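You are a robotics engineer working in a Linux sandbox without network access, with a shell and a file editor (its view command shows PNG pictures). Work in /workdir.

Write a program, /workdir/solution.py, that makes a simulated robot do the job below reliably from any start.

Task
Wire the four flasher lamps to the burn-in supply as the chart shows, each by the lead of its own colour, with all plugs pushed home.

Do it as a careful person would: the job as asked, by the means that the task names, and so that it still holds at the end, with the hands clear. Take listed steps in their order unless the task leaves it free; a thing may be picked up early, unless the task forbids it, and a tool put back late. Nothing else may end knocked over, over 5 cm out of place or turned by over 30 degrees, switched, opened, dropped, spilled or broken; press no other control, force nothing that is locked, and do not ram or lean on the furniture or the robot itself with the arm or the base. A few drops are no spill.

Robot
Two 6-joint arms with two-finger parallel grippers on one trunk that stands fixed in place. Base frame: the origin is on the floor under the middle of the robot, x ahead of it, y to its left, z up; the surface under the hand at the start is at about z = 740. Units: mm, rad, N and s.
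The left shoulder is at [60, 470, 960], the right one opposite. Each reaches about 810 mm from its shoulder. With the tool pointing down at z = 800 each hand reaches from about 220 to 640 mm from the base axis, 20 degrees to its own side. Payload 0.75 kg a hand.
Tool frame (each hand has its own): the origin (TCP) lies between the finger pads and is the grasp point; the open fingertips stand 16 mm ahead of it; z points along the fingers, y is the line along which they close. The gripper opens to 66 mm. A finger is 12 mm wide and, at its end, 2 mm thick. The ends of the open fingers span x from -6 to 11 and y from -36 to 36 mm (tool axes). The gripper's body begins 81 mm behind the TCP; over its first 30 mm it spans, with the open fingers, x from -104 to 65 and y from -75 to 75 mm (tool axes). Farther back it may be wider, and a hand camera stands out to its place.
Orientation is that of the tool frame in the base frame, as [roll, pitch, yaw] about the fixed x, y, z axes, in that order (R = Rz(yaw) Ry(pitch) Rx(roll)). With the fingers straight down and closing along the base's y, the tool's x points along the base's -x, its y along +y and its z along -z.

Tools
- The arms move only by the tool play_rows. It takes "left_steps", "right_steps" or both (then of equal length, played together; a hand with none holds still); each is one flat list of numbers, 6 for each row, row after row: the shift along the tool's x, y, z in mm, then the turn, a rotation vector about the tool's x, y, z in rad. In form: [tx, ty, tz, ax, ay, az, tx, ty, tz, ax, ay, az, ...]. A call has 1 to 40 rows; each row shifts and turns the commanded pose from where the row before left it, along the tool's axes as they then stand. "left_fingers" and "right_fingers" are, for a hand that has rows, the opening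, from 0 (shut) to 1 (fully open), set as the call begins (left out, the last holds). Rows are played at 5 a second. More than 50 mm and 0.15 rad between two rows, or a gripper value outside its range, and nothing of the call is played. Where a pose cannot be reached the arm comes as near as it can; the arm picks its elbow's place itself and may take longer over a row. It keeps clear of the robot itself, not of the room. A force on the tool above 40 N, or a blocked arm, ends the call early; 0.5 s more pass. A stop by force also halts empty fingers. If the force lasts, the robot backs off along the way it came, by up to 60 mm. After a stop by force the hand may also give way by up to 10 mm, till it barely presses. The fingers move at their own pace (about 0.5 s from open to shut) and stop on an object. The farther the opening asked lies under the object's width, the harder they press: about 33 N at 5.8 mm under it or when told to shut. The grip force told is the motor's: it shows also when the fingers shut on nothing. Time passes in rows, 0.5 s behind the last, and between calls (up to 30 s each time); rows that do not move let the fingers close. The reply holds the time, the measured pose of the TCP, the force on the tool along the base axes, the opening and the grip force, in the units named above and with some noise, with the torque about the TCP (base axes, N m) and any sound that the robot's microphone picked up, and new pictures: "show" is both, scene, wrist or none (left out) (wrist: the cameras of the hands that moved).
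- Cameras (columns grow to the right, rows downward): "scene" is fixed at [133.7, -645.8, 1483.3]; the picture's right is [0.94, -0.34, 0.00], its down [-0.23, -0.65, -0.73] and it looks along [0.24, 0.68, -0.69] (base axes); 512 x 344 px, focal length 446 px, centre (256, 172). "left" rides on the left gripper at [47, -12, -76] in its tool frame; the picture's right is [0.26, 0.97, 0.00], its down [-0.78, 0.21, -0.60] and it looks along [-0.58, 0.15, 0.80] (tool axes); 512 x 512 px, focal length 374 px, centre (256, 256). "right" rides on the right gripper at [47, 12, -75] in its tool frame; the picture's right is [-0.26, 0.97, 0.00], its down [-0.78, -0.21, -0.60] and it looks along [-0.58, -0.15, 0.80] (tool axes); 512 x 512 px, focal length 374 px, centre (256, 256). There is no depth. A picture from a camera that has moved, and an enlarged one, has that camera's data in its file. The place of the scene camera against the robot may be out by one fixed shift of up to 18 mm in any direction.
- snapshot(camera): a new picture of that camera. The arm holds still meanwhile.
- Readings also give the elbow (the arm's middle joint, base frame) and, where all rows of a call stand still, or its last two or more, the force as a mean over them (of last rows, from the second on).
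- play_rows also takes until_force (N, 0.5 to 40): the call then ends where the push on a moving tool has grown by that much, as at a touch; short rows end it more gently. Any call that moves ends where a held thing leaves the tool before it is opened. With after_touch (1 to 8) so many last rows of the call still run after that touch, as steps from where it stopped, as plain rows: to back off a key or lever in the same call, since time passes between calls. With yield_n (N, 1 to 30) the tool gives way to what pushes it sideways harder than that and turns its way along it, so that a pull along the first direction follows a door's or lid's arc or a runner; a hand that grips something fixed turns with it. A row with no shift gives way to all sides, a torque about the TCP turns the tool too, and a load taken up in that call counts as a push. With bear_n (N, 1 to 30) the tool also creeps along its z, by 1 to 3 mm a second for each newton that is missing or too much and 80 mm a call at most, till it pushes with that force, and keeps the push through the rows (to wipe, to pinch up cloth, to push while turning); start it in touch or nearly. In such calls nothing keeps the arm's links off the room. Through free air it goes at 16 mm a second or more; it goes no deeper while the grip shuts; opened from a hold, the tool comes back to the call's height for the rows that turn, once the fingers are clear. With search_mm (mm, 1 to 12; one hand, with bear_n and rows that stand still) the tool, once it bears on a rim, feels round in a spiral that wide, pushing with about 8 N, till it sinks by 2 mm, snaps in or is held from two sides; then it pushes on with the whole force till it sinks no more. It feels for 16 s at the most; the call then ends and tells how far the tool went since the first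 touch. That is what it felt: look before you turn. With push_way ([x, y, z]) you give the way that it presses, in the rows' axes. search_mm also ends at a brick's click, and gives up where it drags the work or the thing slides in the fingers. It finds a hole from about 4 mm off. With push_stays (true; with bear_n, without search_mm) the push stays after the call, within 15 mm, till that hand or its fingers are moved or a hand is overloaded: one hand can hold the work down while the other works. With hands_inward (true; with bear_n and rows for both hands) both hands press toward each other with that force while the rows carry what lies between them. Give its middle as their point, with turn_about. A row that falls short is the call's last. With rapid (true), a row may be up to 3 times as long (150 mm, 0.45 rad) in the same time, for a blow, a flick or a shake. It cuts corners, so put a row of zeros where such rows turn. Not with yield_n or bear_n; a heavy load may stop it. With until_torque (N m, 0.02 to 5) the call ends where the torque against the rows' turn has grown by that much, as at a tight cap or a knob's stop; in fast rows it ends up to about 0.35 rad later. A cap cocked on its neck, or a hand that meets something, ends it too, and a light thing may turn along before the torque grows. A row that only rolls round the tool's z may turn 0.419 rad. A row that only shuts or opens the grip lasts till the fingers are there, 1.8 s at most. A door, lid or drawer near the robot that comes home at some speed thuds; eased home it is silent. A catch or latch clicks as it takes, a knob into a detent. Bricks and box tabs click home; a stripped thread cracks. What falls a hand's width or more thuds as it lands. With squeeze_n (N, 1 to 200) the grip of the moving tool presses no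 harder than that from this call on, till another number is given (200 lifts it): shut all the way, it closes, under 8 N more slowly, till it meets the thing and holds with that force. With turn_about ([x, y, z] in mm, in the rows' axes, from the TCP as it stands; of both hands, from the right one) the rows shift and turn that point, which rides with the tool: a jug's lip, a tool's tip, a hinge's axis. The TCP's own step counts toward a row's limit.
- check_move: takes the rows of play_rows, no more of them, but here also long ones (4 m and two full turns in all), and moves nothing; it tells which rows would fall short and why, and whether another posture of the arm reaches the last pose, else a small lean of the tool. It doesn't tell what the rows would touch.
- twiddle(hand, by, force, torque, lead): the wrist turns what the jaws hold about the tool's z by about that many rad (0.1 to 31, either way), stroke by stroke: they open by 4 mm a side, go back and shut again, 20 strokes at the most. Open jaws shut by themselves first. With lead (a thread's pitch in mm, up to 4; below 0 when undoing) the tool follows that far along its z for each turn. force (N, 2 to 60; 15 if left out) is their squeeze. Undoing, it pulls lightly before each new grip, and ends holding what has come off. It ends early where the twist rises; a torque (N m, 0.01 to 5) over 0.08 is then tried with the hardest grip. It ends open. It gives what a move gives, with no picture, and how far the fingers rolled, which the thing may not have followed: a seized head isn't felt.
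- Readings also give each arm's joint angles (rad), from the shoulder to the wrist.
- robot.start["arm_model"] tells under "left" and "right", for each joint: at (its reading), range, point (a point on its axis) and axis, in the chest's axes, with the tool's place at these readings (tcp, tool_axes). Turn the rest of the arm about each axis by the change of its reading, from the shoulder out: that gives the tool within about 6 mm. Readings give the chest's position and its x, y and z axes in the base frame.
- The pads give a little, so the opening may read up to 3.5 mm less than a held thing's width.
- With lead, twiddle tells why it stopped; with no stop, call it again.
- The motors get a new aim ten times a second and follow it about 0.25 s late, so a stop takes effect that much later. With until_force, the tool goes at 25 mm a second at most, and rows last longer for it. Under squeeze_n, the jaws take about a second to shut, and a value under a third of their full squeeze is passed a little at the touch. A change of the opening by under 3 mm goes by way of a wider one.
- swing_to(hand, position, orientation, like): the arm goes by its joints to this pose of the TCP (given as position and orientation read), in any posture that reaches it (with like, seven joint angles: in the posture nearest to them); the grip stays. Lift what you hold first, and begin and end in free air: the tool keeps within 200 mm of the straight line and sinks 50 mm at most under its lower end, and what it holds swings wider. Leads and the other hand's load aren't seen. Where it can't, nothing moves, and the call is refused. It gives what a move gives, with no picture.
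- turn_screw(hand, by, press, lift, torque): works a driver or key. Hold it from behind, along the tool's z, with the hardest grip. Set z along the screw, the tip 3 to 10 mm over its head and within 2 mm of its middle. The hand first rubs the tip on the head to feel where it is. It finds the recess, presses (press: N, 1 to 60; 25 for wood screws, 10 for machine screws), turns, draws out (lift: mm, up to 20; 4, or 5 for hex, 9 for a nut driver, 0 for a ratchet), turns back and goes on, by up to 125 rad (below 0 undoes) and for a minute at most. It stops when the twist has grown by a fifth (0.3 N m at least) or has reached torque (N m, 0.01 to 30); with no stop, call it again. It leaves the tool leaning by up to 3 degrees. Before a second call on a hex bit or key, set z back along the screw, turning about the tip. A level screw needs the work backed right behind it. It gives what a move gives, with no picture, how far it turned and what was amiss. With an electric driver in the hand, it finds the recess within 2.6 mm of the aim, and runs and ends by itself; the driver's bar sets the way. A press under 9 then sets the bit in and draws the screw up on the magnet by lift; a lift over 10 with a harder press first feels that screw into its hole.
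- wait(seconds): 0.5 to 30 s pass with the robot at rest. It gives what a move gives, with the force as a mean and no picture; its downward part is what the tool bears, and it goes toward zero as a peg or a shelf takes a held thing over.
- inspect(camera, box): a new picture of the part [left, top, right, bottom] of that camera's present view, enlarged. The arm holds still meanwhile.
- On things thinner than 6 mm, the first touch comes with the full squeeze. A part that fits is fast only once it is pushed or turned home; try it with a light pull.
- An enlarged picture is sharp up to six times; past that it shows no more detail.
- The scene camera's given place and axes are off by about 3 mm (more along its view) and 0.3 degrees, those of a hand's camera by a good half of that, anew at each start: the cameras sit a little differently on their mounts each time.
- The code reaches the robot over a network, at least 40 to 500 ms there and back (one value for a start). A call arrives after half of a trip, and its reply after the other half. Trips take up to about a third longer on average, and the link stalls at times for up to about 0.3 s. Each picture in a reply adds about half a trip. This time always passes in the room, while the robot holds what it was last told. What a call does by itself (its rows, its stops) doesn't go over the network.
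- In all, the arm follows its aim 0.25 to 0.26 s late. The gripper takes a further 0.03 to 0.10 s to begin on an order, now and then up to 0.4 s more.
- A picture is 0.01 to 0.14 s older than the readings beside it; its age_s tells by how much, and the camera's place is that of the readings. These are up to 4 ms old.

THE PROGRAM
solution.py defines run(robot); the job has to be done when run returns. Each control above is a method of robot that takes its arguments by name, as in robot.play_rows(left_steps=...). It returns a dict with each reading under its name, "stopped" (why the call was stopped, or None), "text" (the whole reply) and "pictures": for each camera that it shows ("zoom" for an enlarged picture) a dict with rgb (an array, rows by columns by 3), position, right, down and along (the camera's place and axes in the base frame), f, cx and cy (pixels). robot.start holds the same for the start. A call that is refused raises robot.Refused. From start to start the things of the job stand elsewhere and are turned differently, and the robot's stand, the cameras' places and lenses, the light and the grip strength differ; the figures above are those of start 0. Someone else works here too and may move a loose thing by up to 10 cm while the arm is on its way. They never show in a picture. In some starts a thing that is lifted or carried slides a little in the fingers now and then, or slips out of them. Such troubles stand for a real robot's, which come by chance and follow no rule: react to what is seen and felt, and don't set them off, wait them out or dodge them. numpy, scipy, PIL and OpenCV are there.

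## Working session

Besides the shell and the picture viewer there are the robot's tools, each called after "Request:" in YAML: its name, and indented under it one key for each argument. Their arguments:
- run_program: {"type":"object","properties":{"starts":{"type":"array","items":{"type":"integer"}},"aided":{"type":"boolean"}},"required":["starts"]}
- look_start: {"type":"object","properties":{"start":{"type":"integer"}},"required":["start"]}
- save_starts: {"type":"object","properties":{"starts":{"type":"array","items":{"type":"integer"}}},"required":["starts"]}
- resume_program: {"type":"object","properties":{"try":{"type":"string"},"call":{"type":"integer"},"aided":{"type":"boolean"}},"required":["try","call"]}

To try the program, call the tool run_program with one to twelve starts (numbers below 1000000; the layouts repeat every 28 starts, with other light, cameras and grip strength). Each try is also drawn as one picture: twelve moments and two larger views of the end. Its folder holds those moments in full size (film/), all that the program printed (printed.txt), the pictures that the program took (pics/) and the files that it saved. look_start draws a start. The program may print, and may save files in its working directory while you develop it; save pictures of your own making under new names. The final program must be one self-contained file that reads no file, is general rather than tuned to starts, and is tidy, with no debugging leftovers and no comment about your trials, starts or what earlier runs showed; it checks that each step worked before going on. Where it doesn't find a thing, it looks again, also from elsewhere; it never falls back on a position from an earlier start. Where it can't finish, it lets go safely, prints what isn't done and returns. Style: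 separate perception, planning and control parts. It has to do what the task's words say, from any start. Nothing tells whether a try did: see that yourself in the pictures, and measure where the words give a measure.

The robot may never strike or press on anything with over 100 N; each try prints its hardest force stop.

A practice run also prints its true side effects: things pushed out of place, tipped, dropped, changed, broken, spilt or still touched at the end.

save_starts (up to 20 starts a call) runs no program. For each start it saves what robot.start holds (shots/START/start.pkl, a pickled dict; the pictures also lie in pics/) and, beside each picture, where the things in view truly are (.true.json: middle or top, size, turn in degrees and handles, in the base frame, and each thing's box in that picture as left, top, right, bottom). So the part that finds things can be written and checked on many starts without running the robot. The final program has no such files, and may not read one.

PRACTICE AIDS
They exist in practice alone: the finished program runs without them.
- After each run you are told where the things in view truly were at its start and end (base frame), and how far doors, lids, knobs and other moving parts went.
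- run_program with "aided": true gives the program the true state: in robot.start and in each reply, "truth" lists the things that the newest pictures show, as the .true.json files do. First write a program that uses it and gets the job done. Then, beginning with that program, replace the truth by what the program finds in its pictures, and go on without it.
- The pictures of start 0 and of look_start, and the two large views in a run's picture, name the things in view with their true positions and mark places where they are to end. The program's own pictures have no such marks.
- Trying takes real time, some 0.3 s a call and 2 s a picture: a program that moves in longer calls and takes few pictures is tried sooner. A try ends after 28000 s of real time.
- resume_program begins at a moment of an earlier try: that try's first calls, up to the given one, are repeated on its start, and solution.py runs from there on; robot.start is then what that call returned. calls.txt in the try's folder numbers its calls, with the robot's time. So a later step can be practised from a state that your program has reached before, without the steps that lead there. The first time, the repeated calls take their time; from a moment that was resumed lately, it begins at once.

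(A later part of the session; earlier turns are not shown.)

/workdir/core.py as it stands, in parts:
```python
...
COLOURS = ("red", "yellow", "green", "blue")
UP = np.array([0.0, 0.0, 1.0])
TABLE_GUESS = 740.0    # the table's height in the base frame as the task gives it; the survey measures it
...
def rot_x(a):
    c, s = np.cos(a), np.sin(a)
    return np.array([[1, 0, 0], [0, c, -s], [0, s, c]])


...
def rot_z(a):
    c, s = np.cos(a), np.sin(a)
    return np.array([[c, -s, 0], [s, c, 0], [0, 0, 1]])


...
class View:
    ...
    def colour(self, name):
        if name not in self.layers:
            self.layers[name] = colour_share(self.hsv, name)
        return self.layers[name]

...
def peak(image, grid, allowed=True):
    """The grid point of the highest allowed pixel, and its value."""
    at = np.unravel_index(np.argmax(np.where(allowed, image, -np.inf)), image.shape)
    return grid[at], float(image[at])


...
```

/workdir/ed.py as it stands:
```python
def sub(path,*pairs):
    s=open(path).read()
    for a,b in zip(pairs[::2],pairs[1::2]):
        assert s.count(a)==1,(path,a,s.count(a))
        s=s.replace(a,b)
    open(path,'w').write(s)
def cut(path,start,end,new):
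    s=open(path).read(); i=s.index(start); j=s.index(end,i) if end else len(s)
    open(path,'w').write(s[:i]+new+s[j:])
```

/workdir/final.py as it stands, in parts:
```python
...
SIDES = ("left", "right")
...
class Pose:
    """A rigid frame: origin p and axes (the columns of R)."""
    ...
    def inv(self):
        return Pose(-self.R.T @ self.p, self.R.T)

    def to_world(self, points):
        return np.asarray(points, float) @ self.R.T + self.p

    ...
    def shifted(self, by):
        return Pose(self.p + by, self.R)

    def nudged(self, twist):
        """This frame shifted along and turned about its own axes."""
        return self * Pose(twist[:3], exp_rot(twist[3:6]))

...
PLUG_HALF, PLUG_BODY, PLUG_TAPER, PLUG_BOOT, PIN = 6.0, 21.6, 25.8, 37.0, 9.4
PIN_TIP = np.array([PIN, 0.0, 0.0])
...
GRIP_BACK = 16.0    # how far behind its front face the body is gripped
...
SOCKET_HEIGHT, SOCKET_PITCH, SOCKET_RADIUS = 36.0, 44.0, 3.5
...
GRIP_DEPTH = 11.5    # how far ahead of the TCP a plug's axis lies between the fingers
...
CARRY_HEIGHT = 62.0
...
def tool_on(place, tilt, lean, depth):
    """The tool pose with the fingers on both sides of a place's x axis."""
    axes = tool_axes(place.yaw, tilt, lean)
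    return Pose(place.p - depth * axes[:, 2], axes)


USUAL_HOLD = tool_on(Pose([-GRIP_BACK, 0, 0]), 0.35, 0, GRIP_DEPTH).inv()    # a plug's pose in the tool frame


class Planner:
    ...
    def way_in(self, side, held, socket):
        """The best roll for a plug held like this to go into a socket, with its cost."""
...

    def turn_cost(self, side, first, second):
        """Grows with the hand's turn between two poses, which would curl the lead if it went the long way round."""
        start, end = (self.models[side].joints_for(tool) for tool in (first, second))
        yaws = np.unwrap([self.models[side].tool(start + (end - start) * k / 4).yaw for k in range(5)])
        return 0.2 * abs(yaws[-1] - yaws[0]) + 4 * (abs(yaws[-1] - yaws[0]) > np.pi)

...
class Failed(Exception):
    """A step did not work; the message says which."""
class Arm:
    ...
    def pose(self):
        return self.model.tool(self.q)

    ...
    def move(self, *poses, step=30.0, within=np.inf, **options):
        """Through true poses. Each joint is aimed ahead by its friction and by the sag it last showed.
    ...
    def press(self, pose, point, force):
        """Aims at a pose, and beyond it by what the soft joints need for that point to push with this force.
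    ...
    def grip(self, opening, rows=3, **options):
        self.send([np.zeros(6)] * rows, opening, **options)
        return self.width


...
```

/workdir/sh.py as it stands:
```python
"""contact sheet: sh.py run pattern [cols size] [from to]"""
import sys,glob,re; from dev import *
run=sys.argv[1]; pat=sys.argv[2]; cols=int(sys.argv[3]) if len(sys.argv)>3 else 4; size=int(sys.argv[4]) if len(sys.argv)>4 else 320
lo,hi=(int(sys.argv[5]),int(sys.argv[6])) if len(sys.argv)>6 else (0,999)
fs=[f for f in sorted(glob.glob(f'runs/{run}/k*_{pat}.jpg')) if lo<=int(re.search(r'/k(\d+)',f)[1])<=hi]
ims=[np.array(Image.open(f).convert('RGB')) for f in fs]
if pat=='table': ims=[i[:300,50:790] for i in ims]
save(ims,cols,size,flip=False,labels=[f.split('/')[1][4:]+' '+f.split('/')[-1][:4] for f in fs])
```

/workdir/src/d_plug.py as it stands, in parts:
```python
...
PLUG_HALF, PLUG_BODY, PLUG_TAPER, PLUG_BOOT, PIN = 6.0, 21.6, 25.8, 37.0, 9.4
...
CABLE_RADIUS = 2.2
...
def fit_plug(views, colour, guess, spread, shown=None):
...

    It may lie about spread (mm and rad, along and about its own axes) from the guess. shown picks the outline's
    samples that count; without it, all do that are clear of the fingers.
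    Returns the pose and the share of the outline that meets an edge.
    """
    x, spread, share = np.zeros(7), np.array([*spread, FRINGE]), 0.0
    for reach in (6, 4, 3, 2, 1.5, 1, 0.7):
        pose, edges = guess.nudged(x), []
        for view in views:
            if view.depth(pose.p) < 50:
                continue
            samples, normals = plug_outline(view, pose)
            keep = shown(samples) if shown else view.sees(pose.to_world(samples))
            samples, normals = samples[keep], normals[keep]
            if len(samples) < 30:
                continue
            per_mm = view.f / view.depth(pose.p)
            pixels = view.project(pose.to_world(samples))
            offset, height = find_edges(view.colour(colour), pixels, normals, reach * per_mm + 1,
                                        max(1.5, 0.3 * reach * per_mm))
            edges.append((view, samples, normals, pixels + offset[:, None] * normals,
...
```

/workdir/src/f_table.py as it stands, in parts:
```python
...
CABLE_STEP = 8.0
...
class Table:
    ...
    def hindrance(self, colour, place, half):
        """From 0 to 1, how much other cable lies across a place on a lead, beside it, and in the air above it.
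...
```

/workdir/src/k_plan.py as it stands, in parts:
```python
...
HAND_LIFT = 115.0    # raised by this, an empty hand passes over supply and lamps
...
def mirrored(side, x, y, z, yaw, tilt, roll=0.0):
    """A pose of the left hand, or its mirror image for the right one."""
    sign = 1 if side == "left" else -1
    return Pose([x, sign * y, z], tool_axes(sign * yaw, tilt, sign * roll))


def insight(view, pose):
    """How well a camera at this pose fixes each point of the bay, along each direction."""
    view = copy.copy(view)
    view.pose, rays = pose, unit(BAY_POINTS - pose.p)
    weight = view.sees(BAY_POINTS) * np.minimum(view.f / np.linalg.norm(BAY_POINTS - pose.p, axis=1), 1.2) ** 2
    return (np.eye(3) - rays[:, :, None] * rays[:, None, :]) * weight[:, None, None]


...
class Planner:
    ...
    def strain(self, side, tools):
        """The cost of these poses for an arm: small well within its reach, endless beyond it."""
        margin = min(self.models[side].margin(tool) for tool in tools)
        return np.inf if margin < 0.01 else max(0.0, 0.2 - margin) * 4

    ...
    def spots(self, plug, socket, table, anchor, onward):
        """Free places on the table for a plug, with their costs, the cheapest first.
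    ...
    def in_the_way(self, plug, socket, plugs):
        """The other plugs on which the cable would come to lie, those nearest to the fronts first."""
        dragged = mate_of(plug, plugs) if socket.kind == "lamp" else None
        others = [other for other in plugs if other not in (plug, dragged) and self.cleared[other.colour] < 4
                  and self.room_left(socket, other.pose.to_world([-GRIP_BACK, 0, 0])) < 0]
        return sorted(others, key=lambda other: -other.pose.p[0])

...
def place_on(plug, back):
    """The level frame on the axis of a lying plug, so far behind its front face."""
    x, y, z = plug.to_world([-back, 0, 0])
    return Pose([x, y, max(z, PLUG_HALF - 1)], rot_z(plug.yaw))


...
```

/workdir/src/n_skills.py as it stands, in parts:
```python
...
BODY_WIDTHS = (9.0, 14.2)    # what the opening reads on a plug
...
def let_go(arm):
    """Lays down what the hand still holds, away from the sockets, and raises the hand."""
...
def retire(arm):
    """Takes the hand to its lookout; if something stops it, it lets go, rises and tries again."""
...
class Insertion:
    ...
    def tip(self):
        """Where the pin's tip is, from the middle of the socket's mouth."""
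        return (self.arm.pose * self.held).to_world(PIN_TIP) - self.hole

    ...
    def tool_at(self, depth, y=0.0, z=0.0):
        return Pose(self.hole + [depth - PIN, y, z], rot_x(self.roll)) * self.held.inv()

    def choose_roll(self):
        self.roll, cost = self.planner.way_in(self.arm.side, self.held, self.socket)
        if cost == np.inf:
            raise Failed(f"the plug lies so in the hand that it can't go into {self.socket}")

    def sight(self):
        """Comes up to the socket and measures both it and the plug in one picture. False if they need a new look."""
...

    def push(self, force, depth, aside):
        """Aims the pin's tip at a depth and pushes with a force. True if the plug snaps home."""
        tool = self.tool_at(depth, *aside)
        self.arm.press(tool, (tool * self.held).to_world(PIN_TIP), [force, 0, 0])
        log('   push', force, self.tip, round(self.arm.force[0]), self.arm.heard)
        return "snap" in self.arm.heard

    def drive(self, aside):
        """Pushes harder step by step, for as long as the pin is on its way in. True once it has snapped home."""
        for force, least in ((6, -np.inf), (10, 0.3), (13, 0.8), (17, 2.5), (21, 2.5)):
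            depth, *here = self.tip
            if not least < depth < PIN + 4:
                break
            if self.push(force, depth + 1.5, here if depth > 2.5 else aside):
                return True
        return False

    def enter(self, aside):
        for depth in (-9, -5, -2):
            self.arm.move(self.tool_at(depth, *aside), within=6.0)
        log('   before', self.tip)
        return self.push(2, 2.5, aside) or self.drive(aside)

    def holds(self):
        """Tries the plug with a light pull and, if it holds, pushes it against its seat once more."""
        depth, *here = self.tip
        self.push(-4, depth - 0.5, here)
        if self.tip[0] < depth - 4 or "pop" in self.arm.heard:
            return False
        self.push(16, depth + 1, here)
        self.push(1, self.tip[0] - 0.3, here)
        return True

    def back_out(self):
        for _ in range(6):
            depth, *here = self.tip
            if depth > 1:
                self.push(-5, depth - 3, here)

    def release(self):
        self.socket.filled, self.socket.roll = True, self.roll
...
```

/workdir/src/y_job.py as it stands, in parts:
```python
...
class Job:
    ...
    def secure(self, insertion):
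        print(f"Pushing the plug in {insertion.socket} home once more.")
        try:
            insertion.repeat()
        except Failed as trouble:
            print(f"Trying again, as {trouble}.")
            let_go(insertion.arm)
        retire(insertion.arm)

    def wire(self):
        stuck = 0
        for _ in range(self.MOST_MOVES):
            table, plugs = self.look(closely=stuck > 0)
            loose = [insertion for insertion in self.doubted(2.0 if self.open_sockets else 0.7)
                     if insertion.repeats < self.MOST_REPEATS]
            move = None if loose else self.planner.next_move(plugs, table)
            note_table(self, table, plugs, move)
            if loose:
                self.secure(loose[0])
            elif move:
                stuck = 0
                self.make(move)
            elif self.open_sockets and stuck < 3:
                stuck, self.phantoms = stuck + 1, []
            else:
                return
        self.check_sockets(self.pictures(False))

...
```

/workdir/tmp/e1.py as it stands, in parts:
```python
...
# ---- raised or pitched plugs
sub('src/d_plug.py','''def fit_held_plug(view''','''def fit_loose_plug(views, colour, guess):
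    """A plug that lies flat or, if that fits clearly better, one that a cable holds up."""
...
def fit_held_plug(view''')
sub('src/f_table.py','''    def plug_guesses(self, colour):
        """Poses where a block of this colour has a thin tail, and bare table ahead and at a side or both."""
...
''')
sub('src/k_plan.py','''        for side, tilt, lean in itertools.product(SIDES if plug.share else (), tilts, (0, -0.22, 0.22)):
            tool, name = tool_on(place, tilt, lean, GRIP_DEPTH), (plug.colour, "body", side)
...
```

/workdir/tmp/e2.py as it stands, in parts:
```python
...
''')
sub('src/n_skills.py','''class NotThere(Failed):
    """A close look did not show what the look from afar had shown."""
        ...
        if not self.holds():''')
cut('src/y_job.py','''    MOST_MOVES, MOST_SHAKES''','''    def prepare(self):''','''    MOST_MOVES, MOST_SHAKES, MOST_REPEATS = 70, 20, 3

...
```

```bash
cd /workdir && for r in 47 59 32 36; do echo "=== $r"; sed -n '/########/,$p' runs/027_start$r/log.txt | grep -B2 -A7 "!!" | cut -c1-190 | grep -v "^overlaps\|^tasks\|^PRINT Trying"; done | head -120
```

```text
=== 47
   push 13 [9.3 1.3 0.4] -25 None
   push 17 [9.1 1.9 0.5] -29 None
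   !! 501 {'stopped in row 4 (right hand)': 'the arm was blocked; the commanded pose is now the measured one'}
STOP [-19.2 155.6  48.2] [-31.7 -15.5   5. ] 10.8
   !! 502 {'heard': 'pop'}
socket green lamp 0.0
PRINT The plug has come out of the green lead's socket on the lamp.
depths ys -0.1(-0.0) yl 1.3(0.5) rs 0.2(0.2) rl 1.4(0.7) bl 1.3(0.3) bs -0.4(0.4) gs -0.1(0.6)
== k37 call 514 t 951 g(-120,185,55|0.96)
MOVE green [-119.6  185.4    5.2] ('green', 'body', 'left') 0.0 -> lamp cost 0.2
=== 59
   push 13 [ 8.4  1.1 -0.9] -24 None
   push 17 [ 8.6  1.1 -1.1] -29 None
   !! 573 {'stopped in row 4 (right hand)': 'the force on the tool passed its limit at 40 N (the readings are from after the stop); the commanded pose is now the measured one'}
STOP [-21.5  19.   48. ] [-34.1 -16.6   5.7] 10.6
   !! 574 {'heard': 'pop'}
socket red supply 0.0
PRINT The plug has come out of the red lead's socket on the supply.
depths yl 2.6(0.2) ys -0.7(0.2) rl -0.7(0.2) gl 0.1(0.0) gs -0.1(0.3) bl 3.2(0.4) bs -0.2(-0.1)
== k39 call 586 t 1118 r(-69,21,0|0.85)
MOVE red [-69.3  20.8   4.2] ('red', 'body', 'left') 0.0 -> supply cost 0.1
=== 32
   push 13 [10.  -0.9 -0.1] -27 None
   push 17 [10.2 -1.  -0. ] -26 None
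   !! 488 {'stopped in row 3 (left hand)': 'the force on the tool passed its limit at 40 N (the readings are from after the stop); the commanded pose is now the measured one'}
STOP [-18.2 -16.5  49.5] [ 2.4 -5.7  3.8] 11.1
   !! 489 {'heard': 'pop'}
PRINT Pushing the plug in the blue lead's socket on the lamp home once more.
   push 6 [ 8.6  0.6 -0.9] -14 None
   push 10 [ 8.8  0.7 -0.9] -18 None
   push 13 [ 9.   0.8 -0.9] -26 None
   push 17 [ 9.1  0.9 -0.9] -30 None
   push 21 [ 9.5  1.  -1.3] -34 None
   push -4 [ 9.1  1.2 -0.9] 5 None
=== 36
   push 13 [9.2 0.8 0.9] -20 None
   push 17 [9.  0.9 1. ] -22 None
   !! 547 {'stopped in row 4 (right hand)': 'the arm was blocked; the commanded pose is now the measured one'}
STOP [-24.5  16.   45.9] [-24.2  -6.9   3.5] 10.8
   !! 548 {'stopped in row 7 (right hand)': 'the held thing left the tool; the commanded pose is now the measured one'}
STOP [-78.6  22.3  51.8] [-3.6 -7.7  1.5] 0.0
PRINT Pushing the plug in the red lead's socket on the lamp home once more.
   push 6 [ 8.9 -0.7 -0.1] -15 None
   push 10 [ 8.9 -1.1 -0.3] -18 None
   push 13 [ 9.  -1.2 -0.4] -24 None
   push 17 [ 9.5 -1.5 -0.7] -27 None
   push 21 [10.2 -1.9 -0.6] -31 None
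--
   push 13 [8.6 1.2 0.6] -20 None
   push 17 [9.4 1.7 0.4] -27 None
   !! 680 {'stopped in row 5 (right hand)': 'the arm was blocked; the commanded pose is now the measured one'}
STOP [-23.3  17.   45. ] [-29.6 -14.9   5.3] 10.8
   !! 681 {'stopped in row 6 (right hand)': 'the held thing left the tool; the commanded pose is now the measured one'}
STOP [-70.1  20.6  55.6] [-3.4 -7.1  1.3] 0.1
depths rs -2.9(3.6) rl 2.8(0.2) bl 0.6(0.1) ys 1.5(0.6) yl 0.9(0.2) bs -0.6(0.3) gl 3.1(0.5) gs -0.6(-0.0)
== k48 call 692 t 1225 
PRINT Pushing the plug in the red lead's socket on the supply home once more.
   push 6 [ 6.  -0.1  0.5] -9 None
   push 10 [8.  0.  0.8] -13 None
   push 13 [9.5 0.1 1. ] -16 None
   push 17 [10.   0.8  1. ] -25 None
   !! 701 {'stopped in row 5 (right hand)': 'the arm was blocked; the commanded pose is now the measured one'}
STOP [-23.8  15.9  46.2] [-25.3  -7.5   3.5] 10.8
   !! 702 {'stopped in row 6 (right hand)': 'the held thing left the tool; the commanded pose is now the measured one'}
STOP [-64.9  19.9  59.6] [-4.6 -7.3  2.3] 0.3
depths rs -1.7(2.4) rl 2.2(0.7) bl 0.4(0.3) ys 1.7(0.5) yl 1.0(0.0) bs -0.8(0.5) gl 3.1(0.5) gs -0.6(0.0)
== k49 call 713 t 1256 
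PRINT Pushing the plug in the red lead's socket on the lamp home once more.
   push 6 [ 8.7 -1.5 -0. ] -14 None
   push 10 [ 9.  -1.5 -0.2] -20 None
   push 13 [ 9.1 -1.5 -0.2] -24 None
```

```bash
cd /workdir && for r in 47 48 52 59 32 36; do echo "=== $r"; grep "^depths\|########" runs/027_start$r/log.txt | grep -B1 -A1 "########" | cut -c1-190; done; sed -n '/########/,$p' runs/027_start48/log.txt | head -30
```

```text
=== 47
depths ys -0.2(0.1) yl 1.7(0.2) rs 0.3(0.0) rl 2.0(0.1) bl 1.6(-0.0) bs -0.2(0.1) gs 0.2(0.2) gl 2.0(0.0)
######## forced repeats
depths ys -0.1(-0.0) yl 1.3(0.5) rs 0.2(0.2) rl 1.4(0.7) bl 1.3(0.3) bs -0.4(0.4) gs -0.1(0.6)
=== 48
depths ys -0.5(0.4) yl 1.3(0.4) rl 2.8(0.2) rs -0.7(0.4) bl 0.9(0.2) bs -1.3(0.1) gl 1.8(0.1) gs -1.7(0.3)
######## forced repeats
depths ys -0.5(0.5) yl 1.3(0.4) rl 2.9(0.2) rs -0.6(0.3) bl 0.9(0.3) bs -1.5(0.3) gl 2.0(-0.0) gs -2.0(0.6)
=== 52
depths rs -1.1(0.5) yl 0.9(0.2) ys -0.8(0.3) rl 1.7(0.2) bl 0.6(0.3) bs -1.6(0.4) gs -1.6(0.3) gl 1.4(0.0)
######## forced repeats
depths rs -1.0(0.5) yl 0.6(0.6) ys -0.8(0.3) rl 1.1(0.8) bl 1.0(-0.1) bs -1.6(0.3) gs -0.9(-0.1) gl 0.8(0.3)
=== 59
depths rs -0.5(0.4) yl 2.8(-0.0) ys -0.7(0.3) rl -0.5(-0.1) gl 0.1(-0.0) gs 0.0(0.1) bl 3.4(0.2) bs -0.3(0.0)
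######## forced repeats
depths rs -0.9(0.8) yl 2.2(0.6) ys -1.3(0.9) rl -0.7(0.1) gl -0.2(0.2) gs -0.3(0.5) bl 3.2(0.3) bs -0.8(0.3)
=== 32
depths rs -0.6(0.3) rl 1.2(0.5) ys -0.6(0.1) yl 0.8(0.2) bs -1.2(0.2) bl 0.8(0.3) gl 1.6(-0.3) gs -0.9(0.0)
######## forced repeats
depths rs -0.6(0.3) rl 1.5(0.2) ys -0.8(0.4) yl 1.6(-0.2) bl 1.2(-0.0) gl 1.0(0.3) gs -1.2(0.1)
=== 36
depths rs 0.7(0.1) rl 2.9(0.1) bl 0.8(0.0) ys 2.1(0.1) yl 0.9(0.2) bs -0.5(0.2) gl 3.6(0.0) gs -0.7(-0.0)
######## forced repeats
depths rs -2.4(3.2) rl 2.5(0.5) bl 0.5(0.1) ys 0.7(1.5) yl 0.8(0.2) bs -1.2(0.9) gl 2.7(0.9) gs -1.1(0.5)
######## forced repeats
PRINT Pushing the plug in the yellow lead's socket on the supply home once more.
   push 6 [ 8.8 -0.3  0.1] -12 None
   push 10 [ 8.9 -0.5  0.1] -16 None
   push 13 [ 9.  -0.7  0.1] -22 None
   push 17 [ 9.1 -0.9  0. ] -22 None
   push 21 [ 9.3 -1.   0.1] -29 None
   push -4 [ 8.7 -0.6  0.4] 10 None
   push 16 [ 9.2 -1.   0.1] -26 None
   push 1 [ 8.9 -0.8  0.3] -6 None
PRINT Pushing the plug in the yellow lead's socket on the lamp home once more.
   push 6 [9.4 1.  0.8] -16 None
   push 10 [9.3 1.1 0.9] -20 None
   push 13 [9.3 1.4 0.9] -23 None
   push 17 [9.8 1.7 0.9] -24 None
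   push 21 [10.6  2.   0.8] -29 None
   push -4 [10.7 -0.3  0.5] 8 None
   push 16 [11.   1.6  0.8] -29 None
   push 1 [11.   0.2  0.5] -6 None
PRINT Pushing the plug in the red lead's socket on the lamp home once more.
   push 6 [ 9.8 -0.9  1.4] -14 None
   push 10 [ 9.6 -0.9  1.4] -20 None
   push 13 [ 9.7 -1.   1.4] -23 None
   push 17 [ 9.7 -1.1  1.2] -26 None
   push 21 [10.5 -1.2  1.3] -30 None
   push -4 [ 9.9 -1.1  1.9] 8 None
   push 16 [10.6 -1.2  1.6] -27 None
   push 1 [10.4 -1.1  1.6] -8 None
PRINT Pushing the plug in the red lead's socket on the supply home once more.
   push 6 [ 7.3 -0.9 -0.6] -14 None
```

```bash
cd /workdir && cat runs/02[4-7]_*/log.txt | grep "push.*snap" | awk '{print $2}' | sort -n | uniq -c; for r in runs/027_*; do sed '/########/,$d' $r/log.txt; done | grep -A3 "snap" | grep "push" | sed 's/[][]/ /g' | awk '{print $2,$3,$6,$7}' | paste - - - - | head -60
```

```text
     79 10
    135 13
      5 17
13 8.4 -22 snap	-4 7.9 12 None	16 8.8 -27 None	1 8.5 -7 None
13 8.5 -14 snap	-4 6.7 6 None	16 9.1 -23 None	1 8.9 -5 None
10 6.9 -14 snap	-4 6.6 7 None	16 7.7 -25 None	1 7.4 -4 None
13 9.2 -20 snap	-4 8.8 9 None	16 9.4 -26 None	1 9.2 -7 None
13 6.8 -21 snap	-4 6.4 10 None	16 7.2 -23 None	1 7. -11 None
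10 7.1 -14 snap	-4 7.4 8 None	16 8.3 -24 None	1 8.1 -8 None
13 8.8 -18 snap	-4 8.3 10 None	16 8.9 -26 None	1 8.6 -7 None
13 9.2 -15 snap	-4 8.8 6 None	16 9.5 -25 None	1 9.2 -7 None
13 15.6 -15 snap	-4 15.3 11 None	16 16. -26 None	1 16. -8 None
13 9.9 -15 snap	-4 8.7 7 None	16 9.9 -26 None	1 9.6 -8 None
13 9.1 -17 snap	-4 8.4 8 None	16 9.5 -25 None	1 9.3 -6 None
10 8. -15 snap	-4 7.4 7 None	16 8.1 -26 None	1 7.8 -8 None
10 8.4 -13 snap	-4 8. 6 None	16 9.1 -25 None	1 9. -7 None
13 11. -23 snap	-4 10.6 8 None	16 13.4 -26 None	1 13.3 -9 None
13 9.4 -13 snap	-4 8.6 7 None	16 10. -25 None	1 9.4 -6 None
13 7.8 -18 snap	-4 7.1 0 None	16 9.1 -26 None	1 8.7 -13 None
10 9. -13 snap	-4 8.5 7 None	16 10.3 -24 None	1 10. -8 None
17 7. -23 snap	-4 6.4 10 None	16 7.3 -25 None	1 6.6 -5 None
10 7.8 -12 snap	-4 7.9 7 None	16 9.2 -23 None	1 9.1 -7 None
13 7.4 -17 snap	-4 7.1 7 None	16 7.7 -21 None	1 7.7 -6 None
13 8.1 -15 snap	-4 7.4 8 None	16 8.3 -23 None	1 7.9 -5 None
10 7.7 -13 snap	-4 7.7 6 None	16 9.4 -23 None	1 9.3 -7 None
13 7. -19 snap	-4 6.8 9 None	16 7.7 -27 None	1 7.8 -7 None
10 9.3 -13 snap	-4 9. 6 None	16 9.6 -23 None	1 9.6 -6 None
10 8.6 -11 snap	-4 8.6 8 None	16 9. -25 None	1 8.7 -5 None
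10 7.3 -12 snap	-4 7.1 7 None	16 7.9 -24 None	1 7.7 -8 None
13 8.8 -16 snap	-4 7.6 6 None	16 9.3 -24 None	1 9.1 -4 None
13 6.8 -15 snap	-4 6.4 10 None	16 7.1 -24 None	1 6.8 -5 None
10 7.2 -14 snap	-4 5.8 5 None	16 8. -28 None	1 7.9 -4 None
10 6.4 -11 snap	-4 6.3 9 None	16 7.9 -25 None	1 7.8 -9 None
13 10.3 -18 snap	-4 10. 10 None	16 10.4 -25 None	1 10.7 -6 None
13 7.8 -15 snap	-4 7.5 9 None	16 8.1 -21 None	1 7.9 -4 None
10 7.8 -15 snap	-4 7.1 8 None	16 9.2 -24 None	1 9.5 -9 None
13 9.3 -21 snap	-4 9.1 9 None	16 9.4 -26 None	1 9.4 -7 None
13 8.7 -18 snap	-4 8.4 7 None	16 8.9 -23 None	1 8.7 -6 None
13 9. -17 snap	-4 8.6 7 None	16 9.3 -23 None	1 9.1 -6 None
13 8.4 -20 snap	-4 8.1 8 None	16 8.7 -24 None	1 8.4 -7 None
13 7.4 -14 snap	-4 7.2 9 None	16 7.8 -22 None	1 7.6 -4 None
10 6.9 -14 snap	-4 7.2 10 None	16 8.1 -25 None	1 8.1 -5 None
13 8.7 -18 snap	-4 8.4 6 None	16 8.9 -25 None	1 9. -6 None
13 9.7 -15 snap	-4 8.9 6 None	16 9.8 -24 None	1 9.5 -7 None
10 8. -14 snap	-4 8.1 7 None	16 9. -26 None	1 8.8 -9 None
13 10.3 -16 snap	-4 9.9 7 None	16 10.5 -27 None	1 10.2 -5 None
13 9.3 -15 snap	-4 8.6 9 None	16 10.1 -20 None	1 9.7 -7 None
10 8.6 -14 snap	-4 8.3 7 None	16 9.7 -25 None	1 9.4 -8 None
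10 9.3 -14 snap	-4 9. 4 None	16 10. -28 None	1 9.6 -10 None
13 9.8 -18 snap	-4 9.3 10 None	16 9.9 -27 None	1 9.7 -6 None
10 9.7 -13 snap	-4 9.6 8 None	16 11. -22 None	1 10.8 -7 None
10 9.1 -15 snap	-4 9. 4 None	16 9.9 -27 None	1 9.5 -6 None
```

```bash
cd /workdir && sed '/########/,$d' runs/027_start36/log.txt | grep -v "^overlaps\|^tasks\|^depths\|   push" | cut -c1-170 | sed -n '30,140p'
```

```text
miss [-0.1 -0.7 -1.5] 0.0
grip 11.0
== k11 call 145 t 288 y(-97,108,-88|0.85) y(-53,110,-89|0.82) b(-142,117,-99|0.79) b(-230,133,-100|0.74) g(-119,-146,83|0.78) g(-198,-172,62|0.67)
MOVE blue [-230.3  133.2    1.3] ('blue', 'body', 'left') 0.0 -> (array([-196., -135.,    6.]), -80) cost 2.1
hover 0.89 [-1.6 -0.8  3.7] 4.93 [-0.7  2.5 -0. ]
room [24. 24.] 0.0
miss [-0.9 -0.6  1.6] 0.0
grip 10.8
== k13 call 166 t 322 y(-54,110,-88|0.92) y(-98,108,-89|0.81) b(-103,97,-25|0.82) b(-191,-137,-73|0.82) g(-198,-172,62|0.74) g(-119,-146,83|0.72)
MOVE blue [-190.5 -136.5    5.4] ('blue', 'body', 'right') 0.0 -> lamp cost 0.3
hover 0.86 [-0.6  2.3 -0.4] 4.88 [ 1.1 -0.9 -0. ]
room [24. 24.] 0.0
miss [ 0.3 -0.7 -0.5] 0.0
grip 11.1
sight 0.89 [ 1.   1.6 -1.4] [-0.   0.9  1.1] hole [0.  0.2 0.9] roll 0.0
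   before [-2.  -0.1  0.7]
== k16 call 199 t 374 y(-97,108,-87|0.86) y(-53,110,-88|0.85) b(-114,78,75|0.65) g(-120,-146,84|0.72) g(-198,-172,62|0.69)
MOVE yellow [-53.4 110.4   3.4] ('yellow', 'body', 'left') 2.8 -> supply cost 3.1
hover 0.98 [-2.5 -0.4  1.8] 5.06 [-2.5 -0.2  0. ]
room [24. 24.] 0.0
again [-0.7 -0.4  3.4]
miss [-0.2 -0.6  3.5] 0.0
grip 10.7
sight 0.98 [ 1.4 -0.7 -0.9] [ 0.   1.6 -0.5] hole [ 0.   0.2 -1. ] roll 0.0
   before [-2.6  0.6 -0.1]
== k19 call 232 t 428 y(-82,77,-25|0.76) b(-114,78,76|0.72) g(-119,-146,83|0.80) g(-198,-172,62|0.70)
MOVE yellow [-82.5  77.2   2.5] ('yellow', 'body', 'left') 1.9 -> (array([-183.,  -30.,    6.]), 0) cost 3.8
hover 0.97 [-2.8  0.7  2.5] 5.13 [-1.3 -0.2  0. ]
room [11.5 22. ] 4.0
again [1.4 0.9 3. ]
miss [1.7 0.7 2.7] 0.0
grip 11.0
== k21 call 254 t 470 y(-176,-50,-42|0.96) b(-114,77,79|0.68) g(-120,-146,83|0.78) g(-198,-172,61|0.78)
MOVE yellow [-175.8  -49.6    3.9] ('yellow', 'body', 'right') 0.7 -> lamp cost 0.9
hover 1.0 [-0.7  2.1  0.8] 5.23 [-16.   -1.5   0.2]
room [24. 24.] 0.0
miss [0.6 0.4 0.6] 0.0
grip 10.6
sight 0.83 [ 1.1  1.5 -1.7] [-0.   1.3  0.6] hole [0.  0.2 0.8] roll 0.0
   before [-2.7 -0.1  0.4]
== k24 call 292 t 565 b(-113,73,77|0.00) g(-119,-146,83|0.78) g(-198,-172,61|0.74)
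MOVE blue [-112.7   72.6    6. ] ('blue', 3.0, 'left') 3.5 -> (array([-196.,   15.,    6.]), 100) cost 6.9
hover cable [ 0.  -0.5  0. ]
room [24. 24.] 0.0
miss [-0.1 -0.5  1.9] 0.0
grip 1.5
== k26 call 313 t 615 b(-110,47,67|0.62) g(-198,-172,61|0.74) g(-119,-146,83|0.74)
MOVE blue [-110.5   46.9    2.8] ('blue', 3.0, 'right') 3.9 -> (array([-131.,  -90.,    6.]), 60) cost 7.0
hover cable [ 0. -1.  0.]
room [24. 24.] 0.0
miss [1.  0.1 1.8] 0.0
grip 2.2
== k28 call 334 t 654 b(-114,-79,82|0.80) g(-118,-146,81|0.65) g(-196,-173,59|0.57)
MOVE blue [-114.4  -78.9    4.4] ('blue', 'body', 'right') 0.2 -> supply cost 1.4
hover 0.91 [ 0.5 -0.8  0.9] 5.58 [28.4 -0.6 -0.2]
room [24. 24.] 0.0
miss [-1.   0.8 -0. ] 0.0
grip 12.7
sight 0.67 [ 0.6  1.1 -1.2] [ 0.  -1.2  1.1] hole [ 0.  -0.4  0.6] roll 0.4
   before [-1.2 -0.7 -0.1]
== k31 call 367 t 708 g(-119,-146,82|0.70) g(-204,-157,78|0.65)
MOVE green [-203.5 -156.8    3.4] ('green', 'body', 'right') 0.2 -> (array([-183.,  -30.,    6.]), 60) cost 3.0
hover 0.93 [-0.8  0.6  1.6] 4.91 [2.2 2.9 0.1]
room [24. 24.] 0.0
miss [ 0.9 -0.4 -0.5] 0.0
grip 11.0
== k33 call 388 t 739 g(-182,-31,59|0.80) g(-102,-146,35|0.77)
MOVE green [-182.3  -30.8    2.2] ('green', 'body', 'left') 0.6 -> lamp cost 0.8
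hover 0.81 [-0.9  2.5  2.8] 5.14 [-2.1  0.5 -0. ]
room [24. 24.] 0.0
again [0.5 1.5 1.3]
miss [1.1 0.6 1. ] 0.0
grip 11.1
sight 0.82 [-0.4 -0.7 -1.4] [ 0.   0.9 -1.3] hole [ 0.   0.2 -0.6] roll 0.0
   before [-1.9  0.2 -0.9]
== k36 call 422 t 788 g(-106,-156,-66|0.86)
MOVE green [-106.2 -155.9    5.4] ('green', 'body', 'right') 1.3 -> supply cost 1.8
hover 0.75 [-1.8  2.7 -0.5] 4.82 [ 0.7 -0.8 -0. ]
room [24. 13.] -2.5
miss [-0.6 -0.   0.2] 0.0
grip 11.0
sight 0.75 [1.8 1.4 3. ] [-0.1 -8.2 -1.1] hole None roll 0.3
   before [-3.5  1.  -0. ]
sight 0.94 [-0.7 -1.5  0.2] [-0.2 -7.6 -2.7] hole [ 0.  -0.3  0.8] roll 0.3
   before [-3.5  1.7  0.7]
   !! 453 {'stopped in row 4 (right hand)': 'the force on the tool passed its limit at 40 N (the readings are from after the stop); the commanded pose is now the measured
STOP [-19.2 -71.3  43.4] [-32.4 -18.7   6.2] 10.9
PRINT Trying again, as the right arm was stopped: stopped in row 4 (right hand): the force on the tool passed its limit at 40 N (the readings are from after the stop); th
== k40 call 470 t 894 g(-102,-158,-56|0.77)
MOVE green [-102.4 -158.     9.2] ('green', 'body', 'left') 5.4 -> supply cost 6.2
hover 0.81 [-1.1 -0.5  0.5] 9.53 [14.3 14.6  1.8]
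room [24. 12.] -3.5
again [0.4 1.4 2.1]
miss [1.3 0.1 2.2] 0.0
grip 10.8
sight 0.74 [-0.1 -0.5 -0.1] [-0.  -0.6 -0.3] hole [ 0.  -0.7 -1.5] roll -0.4
   before [-4.9 -3.1  0.2]
   !! 495 {'heard': 'pop', 'stopped in row 4 (left hand)': 'the held thing left the tool; the commanded pose is now the measured one'}
STOP [-38.  -41.8 136.9] [ 1.2 -0.9  0.8] 18.8
PRINT Trying again, as the left arm was stopped: stopped in row 4 (left hand): the held thing left the tool; the commanded pose is now the measured one.
socket blue lamp 0.0
PRINT The plug has come out of the blue lead's socket on the lamp.
== k43 call 506 t 967 b(-12,-265,-8|0.96)
MOVE blue [ -12.1 -265.2    5.8] ('blue', 'body', 'right') 0.0 -> lamp cost 0.0
hover 0.92 [ 1.4  1.9 -0.3] 5.5 [0.6 0.1 0. ]
room [24. 24.] 0.0
miss [ 0.5 -0.5 -0.1] 0.0
grip 10.8
sight 0.92 [0.2 1.5 0.4] [-0.   0.1  1.3] hole [0.  0.6 0.9] roll 0.0
   before [-2.5  0.  -0.7]
== k46 call 538 t 1011 
```

```bash
cd /workdir && sed -n '/== k36/,/== k43/p' runs/027_start36/log.txt | grep "push\|sight\|before\|STOP" | cut -c1-150; echo; grep -B12 "push 13 \[15.6" runs/027_*/log.txt | cut -c1-150; python sh.py 027_start36 sight 3 400 36 43
```

```text
sight 0.75 [1.8 1.4 3. ] [-0.1 -8.2 -1.1] hole None roll 0.3
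   before [-3.5  1.  -0. ]
   push 2 [ 1.4  0.8 -1.9] -9 None
   push 6 [ 2.7  1.4 -2.7] -11 None
   push 10 [ 3.4  1.9 -3.3] -15 None
   push 13 [ 4.4  2.8 -4.7] -22 None
   push 17 [ 6.6  3.6 -8.2] -24 None
   push 21 [ 10.3   5.2 -11.6] -24 None
   push -5 [ -3.8  13.5 -13.7] 8 None
sight 0.94 [-0.7 -1.5  0.2] [-0.2 -7.6 -2.7] hole [ 0.  -0.3  0.8] roll 0.3
   before [-3.5  1.7  0.7]
   push 2 [ 4.9 -2.4  0. ] -11 None
   push 6 [ 6.3 -1.1 -1.6] -14 None
   push 10 [ 9.7  0.2 -4.5] -15 None
STOP [-19.2 -71.3  43.4] [-32.4 -18.7   6.2] 10.9
sight 0.74 [-0.1 -0.5 -0.1] [-0.  -0.6 -0.3] hole [ 0.  -0.7 -1.5] roll -0.4
   before [-4.9 -3.1  0.2]
   push 2 [ 0.2 -3.3  0.6] -11 None
   push 6 [ 0.5 -3.5  0.4] -7 None
   push 10 [ 3.9 -2.1  0.2] -10 None
   push 13 [ 7.8 -1.9  0.3] -18 snap
   push -4 [ 7.1 -0.   1.2] 0 None
   push 16 [ 9.1 -2.2  0.9] -26 None
   push 1 [ 8.7 -0.9  1. ] -13 None
STOP [-38.  -41.8 136.9] [ 1.2 -0.9  0.8] 18.8

runs/027_start36/log.txt-tasks [(4.0, 'r', -121, 's'), (6.2, 'r', -164, 'l'), (6.3, 'y', -53, 's'), (7.9, 'b', -229, 'l'), (8.5, 'y', -97, 'l')]
runs/027_start36/log.txt-== k1 call 36 t 104 y(-54,110,-88|0.97) y(-97,108,-88|0.96) r(-122,-17,78|0.90) r(-164,-7,77|0.85) b(-187,125,-100|0.87) b(-2
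runs/027_start36/log.txt-MOVE red [-121.9  -17.5    3.4] ('red', 'body', 'right') 0.3 -> supply cost 2.0
runs/027_start36/log.txt-hover 0.98 [-0.6  0.8  1.1] 4.52 [0.8 0.4 0. ]
runs/027_start36/log.txt-room [24. 24.] 0.0
runs/027_start36/log.txt-miss [ 0.4 -0.9 -0.1] 0.0
runs/027_start36/log.txt-grip 10.8
runs/027_start36/log.txt-sight 0.93 [ 0.7  1.1 -1.9] [-0.   1.9  0.5] hole [ 0.  -0.3  0.5] roll 0.5
runs/027_start36/log.txt-   before [-1.8 -1.3 -1.3]
runs/027_start36/log.txt-   push 2 [ 7.5 -1.9  2.8] -5 None
runs/027_start36/log.txt-   push 6 [ 9.2 -1.4  3.1] -10 None
runs/027_start36/log.txt-   push 10 [11.5 -1.2  3.5] -15 None
runs/027_start36/log.txt:   push 13 [15.6 -1.1  3.8] -15 snap
```

View /workdir/tmp/s.png

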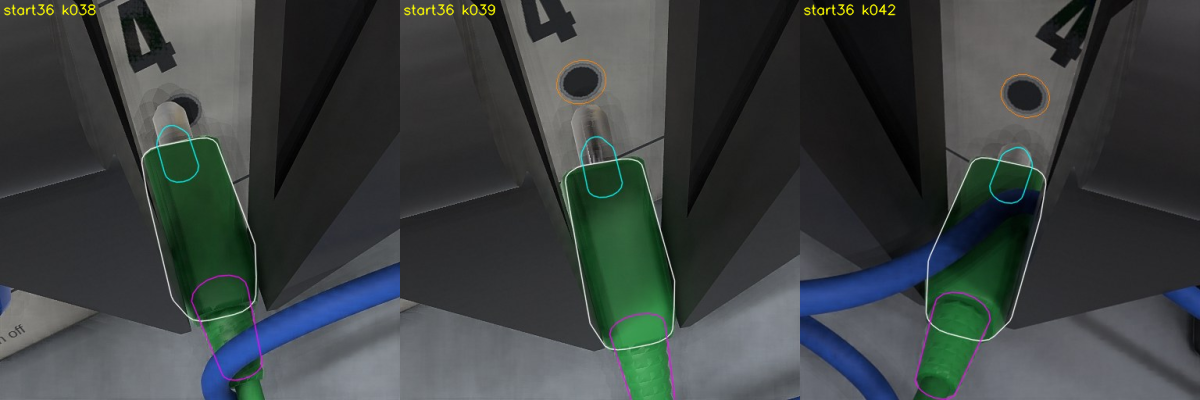

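```bash
cd /workdir && cat > tmp/e3.py <<'EOF'
import sys; sys.path.insert(0,'/workdir')
from ed import *
cut('src/n_skills.py','''    def push(self, force, depth, aside):''',None,'''    def push(self, force, depth, aside):
        """Aims the pin's tip at a depth and pushes with a force, or until stopped. True if the plug snaps home."""
        tool = self.tool_at(depth, *aside)
        with suppress(Failed):
            self.arm.press(tool, (tool * self.held).to_world(PIN_TIP), [force, 0, 0])
        log('   push', force, self.tip, round(self.arm.force[0]), self.arm.heard)
        return "snap" in self.arm.heard

    def drive(self, aside):
        """Pushes harder step by step, for as long as the pin goes straight in. True once it has snapped home."""
        start = self.tip[1:]
        for force, least in ((6, -np.inf), (10, 0.3), (13, 0.8), (17, 2.5)):
            depth, *here = self.tip
            if not least < depth < PIN + 4 or np.linalg.norm(here - start) > 3.2:
                break
            if self.push(force, depth + 1.5, here if depth > 2.5 else aside):
                return True
        return False

    def enter(self, aside):
        for depth in (-9, -5, -2):
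            self.arm.move(self.tool_at(depth, *aside), within=6.0)
        log('   before', self.tip)
        return self.push(2, 2.5, aside) or self.drive(aside)

    def prove(self):
        """Tries the plug with a light pull and, if it holds, pushes it against its seat once more. True if so."""
        depth, *here = self.tip
        self.push(-4, depth - 0.5, here)
        self.proved = self.tip[0] > depth - 4 and "pop" not in self.arm.heard
        if self.proved:
            self.push(15, depth + 1, here)
            self.push(0, self.tip[0] - 0.3, here)
            self.socket.filled, self.socket.roll, self.depths = True, self.roll, []
        return self.proved

    def back_out(self):
        for _ in range(6):
            depth, *here = self.tip
            if depth > 1:
                self.push(-5, depth - 3, here)

    def release(self):
        self.arm.grip(19)
        self.arm.move(self.arm.pose.nudged([0, 0, -22, 0, 0, 0]), step=8.0)
        self.arm.move(self.arm.pose.shifted([-30, 0, 70]))

    def run(self):
        self.choose_roll()
        self.arm.move(self.tool_at(-70, 0, CARRY_HEIGHT - SOCKET_HEIGHT), step=22.0)
        for aside in ((0, 0), (0, 0), (0, 0), (0, 1.3), (0, -1.3), (1.3, 0), (-1.3, 0)):
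            if not self.sight():
                continue
            if self.enter(aside) and self.prove():
                return self.release()
            if self.tip[0] < 2.5:
                self.hole[0] += np.clip(self.tip[0], -2, 2)
            self.back_out()
        raise Failed(f"the plug would not go into {self.socket}")

    def repeat(self, arm, held):
        """Takes the plug again where it stands in the socket, and pushes it home."""
        self.arm, self.held, self.hole = arm, held, self.socket.point.copy()
        self.repeats += 1
        self.choose_roll()
        tool = self.tool_at(PIN - 1 - np.clip(self.shortfall, 0, 6))
        arm.move(tool.nudged([0, 0, -22, 0, 0, 0]).shifted([-30, 0, 70]), opening=21)
        arm.move(tool.nudged([0, 0, -22, 0, 0, 0]), tool.nudged([0, 0, -6, 0, 0, 0]), step=10.0, within=10.0)
        arm.move(tool, within=7.0)
        for _ in range(2 if BODY_WIDTHS[0] < arm.grip(0) < BODY_WIDTHS[1] else 0):
            self.drive((0, 0))
            if self.prove():
                break
        self.release()


''')
sub('src/k_plan.py','''    def turn_cost(self''','''    def way_back(self, socket):
        """The best hand to take a plug that stands in its socket, and that plug's pose in the tool frame."""
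        options = [(side, plain_hold(tilt), tilt) for side in SIDES for tilt in (0.35, 0.5, 0.65)]
        return min(options, key=lambda option: self.way_in(*option[:2], socket)[1] + option[2])[:2]

    def turn_cost(self''',
'''USUAL_HOLD = tool_on(Pose([-GRIP_BACK, 0, 0]), 0.35, 0, GRIP_DEPTH).inv()    # a plug's pose in the tool frame
''','''def plain_hold(tilt):
    """The pose in the tool frame of a plug that is held by its body."""
    return tool_on(Pose([-GRIP_BACK, 0, 0]), tilt, 0, GRIP_DEPTH).inv()


USUAL_HOLD = plain_hold(0.35)
''')
sub('src/y_job.py','''        try:
            insertion.repeat()
        except Failed as trouble:
            print(f"Trying again, as {trouble}.")
            let_go(insertion.arm)
        retire(insertion.arm)
''','''        side, held = self.planner.way_back(insertion.socket)
        try:
            insertion.repeat(self.arms[side], held)
        except Failed as trouble:
            print(f"Trying again, as {trouble}.")
            let_go(self.arms[side])
        retire(self.arms[side])
''','else 0.7)','else 0.8)')
EOF
python tmp/e3.py && ./build.sh && python make_solution.py && tail -5 src/n_skills.py | cat -A | tail -4; head -3 src/y_job.py; for n in 581 769 929 1016 1017 1140; do sed -n ${n}p final.py; done; awk 'length>120' final.py
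```

```text
2012 lines; longest 126
unused: []
long 581 121
long 769 122
long 929 121
long 1016 123
long 1017 124
long 1145 124
long 1264 123
long 1296 126
long 1352 123
                break$
        self.release()$
$
$
# ======================================================================================
# Control: the job
# ======================================================================================
                                   lambda samples: (far_side * (samples @ rot_x(twist)[1]) > -3) | (samples[:, 0] < -23))
        shares = np.array([cv2.dilate(view.colour(c), np.ones((slack + 1, slack + 1))) / 0.5 for c in COLOURS]).clip(0, 1)
            start, yaws = peak(ndimage.uniform_filter(self.layers[colour], 3), self.grid, self.bay)[0], np.arange(12) / 2
        tools = [model.base * mirrored(view.side, x, y, TABLE_GUESS + 250, *angles) for x, y, *angles in itertools.product(
            (240, 300, 360), (70, 150, 230, 310), (-1.9, -1.6, -1.3), np.linspace(-0.6, 0.2, 5), np.linspace(-0.4, 0.4, 5))]
                    + hindrance + 2 * self.failures[name])
                                   lambda samples: (far_side * (samples @ rot_x(twist)[1]) > -3) | (samples[:, 0] < -23))
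        shares = np.array([cv2.dilate(view.colour(c), np.ones((slack + 1, slack + 1))) / 0.5 for c in COLOURS]).clip(0, 1)
            start, yaws = peak(ndimage.uniform_filter(self.layers[colour], 3), self.grid, self.bay)[0], np.arange(12) / 2
        tools = [model.base * mirrored(view.side, x, y, TABLE_GUESS + 250, *angles) for x, y, *angles in itertools.product(
            (240, 300, 360), (70, 150, 230, 310), (-1.9, -1.6, -1.3), np.linspace(-0.6, 0.2, 5), np.linspace(-0.4, 0.4, 5))]
        covered = not plug.share or table.hindrance(plug.colour, place_on(plug.pose, GRIP_BACK), PLUG_HALF)[::2].max() > 0.2
            next_cost = min(last_leg[side] + self.strain(side, [regrip, regrip.shifted(HAND_LIFT * UP)]) for side in SIDES)
        cost = 4 * (plug.colour in buried) + sum(0.7 + 3 * (p.colour in buried) for p in self.in_the_way(plug, socket, plugs))
            yield PLUG_BOOT + k * CABLE_STEP, Pose([x, y, max(CABLE_RADIUS, z - 4)], rot_z(np.arctan2(along[1], along[0])))
```

```bash
cd /workdir && cat > tmp/e4.py <<'EOF'
import sys; sys.path.insert(0,'/workdir')
from ed import *
sub('src/d_plug.py','''                                   lambda samples: (far_side * (samples @ rot_x(twist)[1]) > -3) | (samples[:, 0] < -23))''',
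'''                                   lambda spots: (far_side * (spots @ rot_x(twist)[1]) > -3) | (spots[:, 0] < -23))''')
sub('src/f_table.py','''        shares = np.array([cv2.dilate(view.colour(c), np.ones((slack + 1, slack + 1))) / 0.5 for c in COLOURS]).clip(0, 1)
''','''        shares = np.clip([2 * cv2.dilate(view.colour(c), np.ones((slack + 1, slack + 1))) for c in COLOURS], 0, 1)
''','''            start, yaws = peak(ndimage.uniform_filter(self.layers[colour], 3), self.grid, self.bay)[0], np.arange(12) / 2
''','''            start = peak(ndimage.uniform_filter(self.layers[colour], 3), self.grid, self.bay)[0]
            yaws = np.arange(12) / 2
''')
sub('src/k_plan.py','''    for view in views:
        model, known = models[view.side], known + insight(view, view.pose)
        tools = [model.base * mirrored(view.side, x, y, TABLE_GUESS + 250, *angles) for x, y, *angles in itertools.product(
            (240, 300, 360), (70, 150, 230, 310), (-1.9, -1.6, -1.3), np.linspace(-0.6, 0.2, 5), np.linspace(-0.4, 0.4, 5))]
''','''    places = list(itertools.product((240, 300, 360), (70, 150, 230, 310), [TABLE_GUESS + 250], (-1.9, -1.6, -1.3),
                                    np.linspace(-0.6, 0.2, 5), np.linspace(-0.4, 0.4, 5)))
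    for view in views:
        model, known = models[view.side], known + insight(view, view.pose)
        tools = [model.base * mirrored(view.side, *place) for place in places]
''','''        covered = not plug.share or table.hindrance(plug.colour, place_on(plug.pose, GRIP_BACK), PLUG_HALF)[::2].max() > 0.2
''','''        across, _, above = table.hindrance(plug.colour, place_on(plug.pose, GRIP_BACK), PLUG_HALF)
        covered = not plug.share or max(across, above) > 0.2
''','''            next_cost = min(last_leg[side] + self.strain(side, [regrip, regrip.shifted(HAND_LIFT * UP)]) for side in SIDES)
''','''            next_cost = min(last_leg[side] + self.strain(side, [regrip, regrip.shifted(HAND_LIFT * UP)])
                            for side in SIDES)
''','''        cost = 4 * (plug.colour in buried) + sum(0.7 + 3 * (p.colour in buried) for p in self.in_the_way(plug, socket, plugs))
''','''        cost = 4 * (plug.colour in buried)
        cost += sum(0.7 + 3 * (blocker.colour in buried) for blocker in self.in_the_way(plug, socket, plugs))
''','''            yield PLUG_BOOT + k * CABLE_STEP, Pose([x, y, max(CABLE_RADIUS, z - 4)], rot_z(np.arctan2(along[1], along[0])))
''','''            place = Pose([x, y, max(CABLE_RADIUS, z - 4)], rot_z(np.arctan2(along[1], along[0])))
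            yield PLUG_BOOT + k * CABLE_STEP, place
''')
EOF
python tmp/e4.py && ./build.sh && python make_solution.py && python t_plan.py 026_start20:49 026_start24:40 026_start19:37 027_start36:36 2>&1 | cut -c1-200
```

```text
2018 lines; longest 120
unused: []
026_start20:49 6 b(-102,-15,16|0.79)
    overlaps {'r<y': 7, 'r<b': 5, 'y<r': 22, 'y<g': 8, 'g<b': 6, 'b<r': 96, 'b<g': 63}
    tasks [(-1.5, 'b', -102, 's')]
    MOVE blue [-102.48  -15.05   16.81] ('blue', 4.0, 'right') 149.0 4.4 -> (array([-183., -120.,    6.]), 80) cost 8.5
    t 0.9 3.1 3.7
026_start24:40 6 g(-87,113,94|0.62)
    overlaps {'r<y': 3, 'r<g': 37, 'y<r': 10, 'y<g': 30, 'y<b': 9, 'g<r': 37, 'g<y': 13, 'g<b': 10, 'b<g': 32}
    tasks [(-1.5, 'g', -86, 's')]
    MOVE green [-86.85 113.15   4.54] ('green', 'body', 'left') 16.0 4.0 -> supply cost 5.0
    t 0.8 2.3 2.8
026_start19:37 6 b(-51,-71,15|0.87)
    overlaps {'r<g': 11, 'y<g': 1, 'y<b': 9, 'b<y': 8, 'b<g': 14}
    tasks [(-1.5, 'b', -50, 's')]
    MOVE blue [-50.71 -71.07   5.33] ('blue', 'body', 'right') 16.0 2.8 -> supply cost 2.8
    t 0.9 2.1 2.6
027_start36:36 6 g(-106,-156,-66|0.86)
    overlaps {'r<y': 3, 'r<g': 2, 'y<r': 50, 'y<b': 6, 'b<g': 12}
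    tasks [(-1.5, 'g', -106, 's')]
    MOVE green [-106.16 -155.9     5.4 ] ('green', 'body', 'right') 16.0 1.3 -> supply cost 1.8
    t 0.7 1.6 2.3
```

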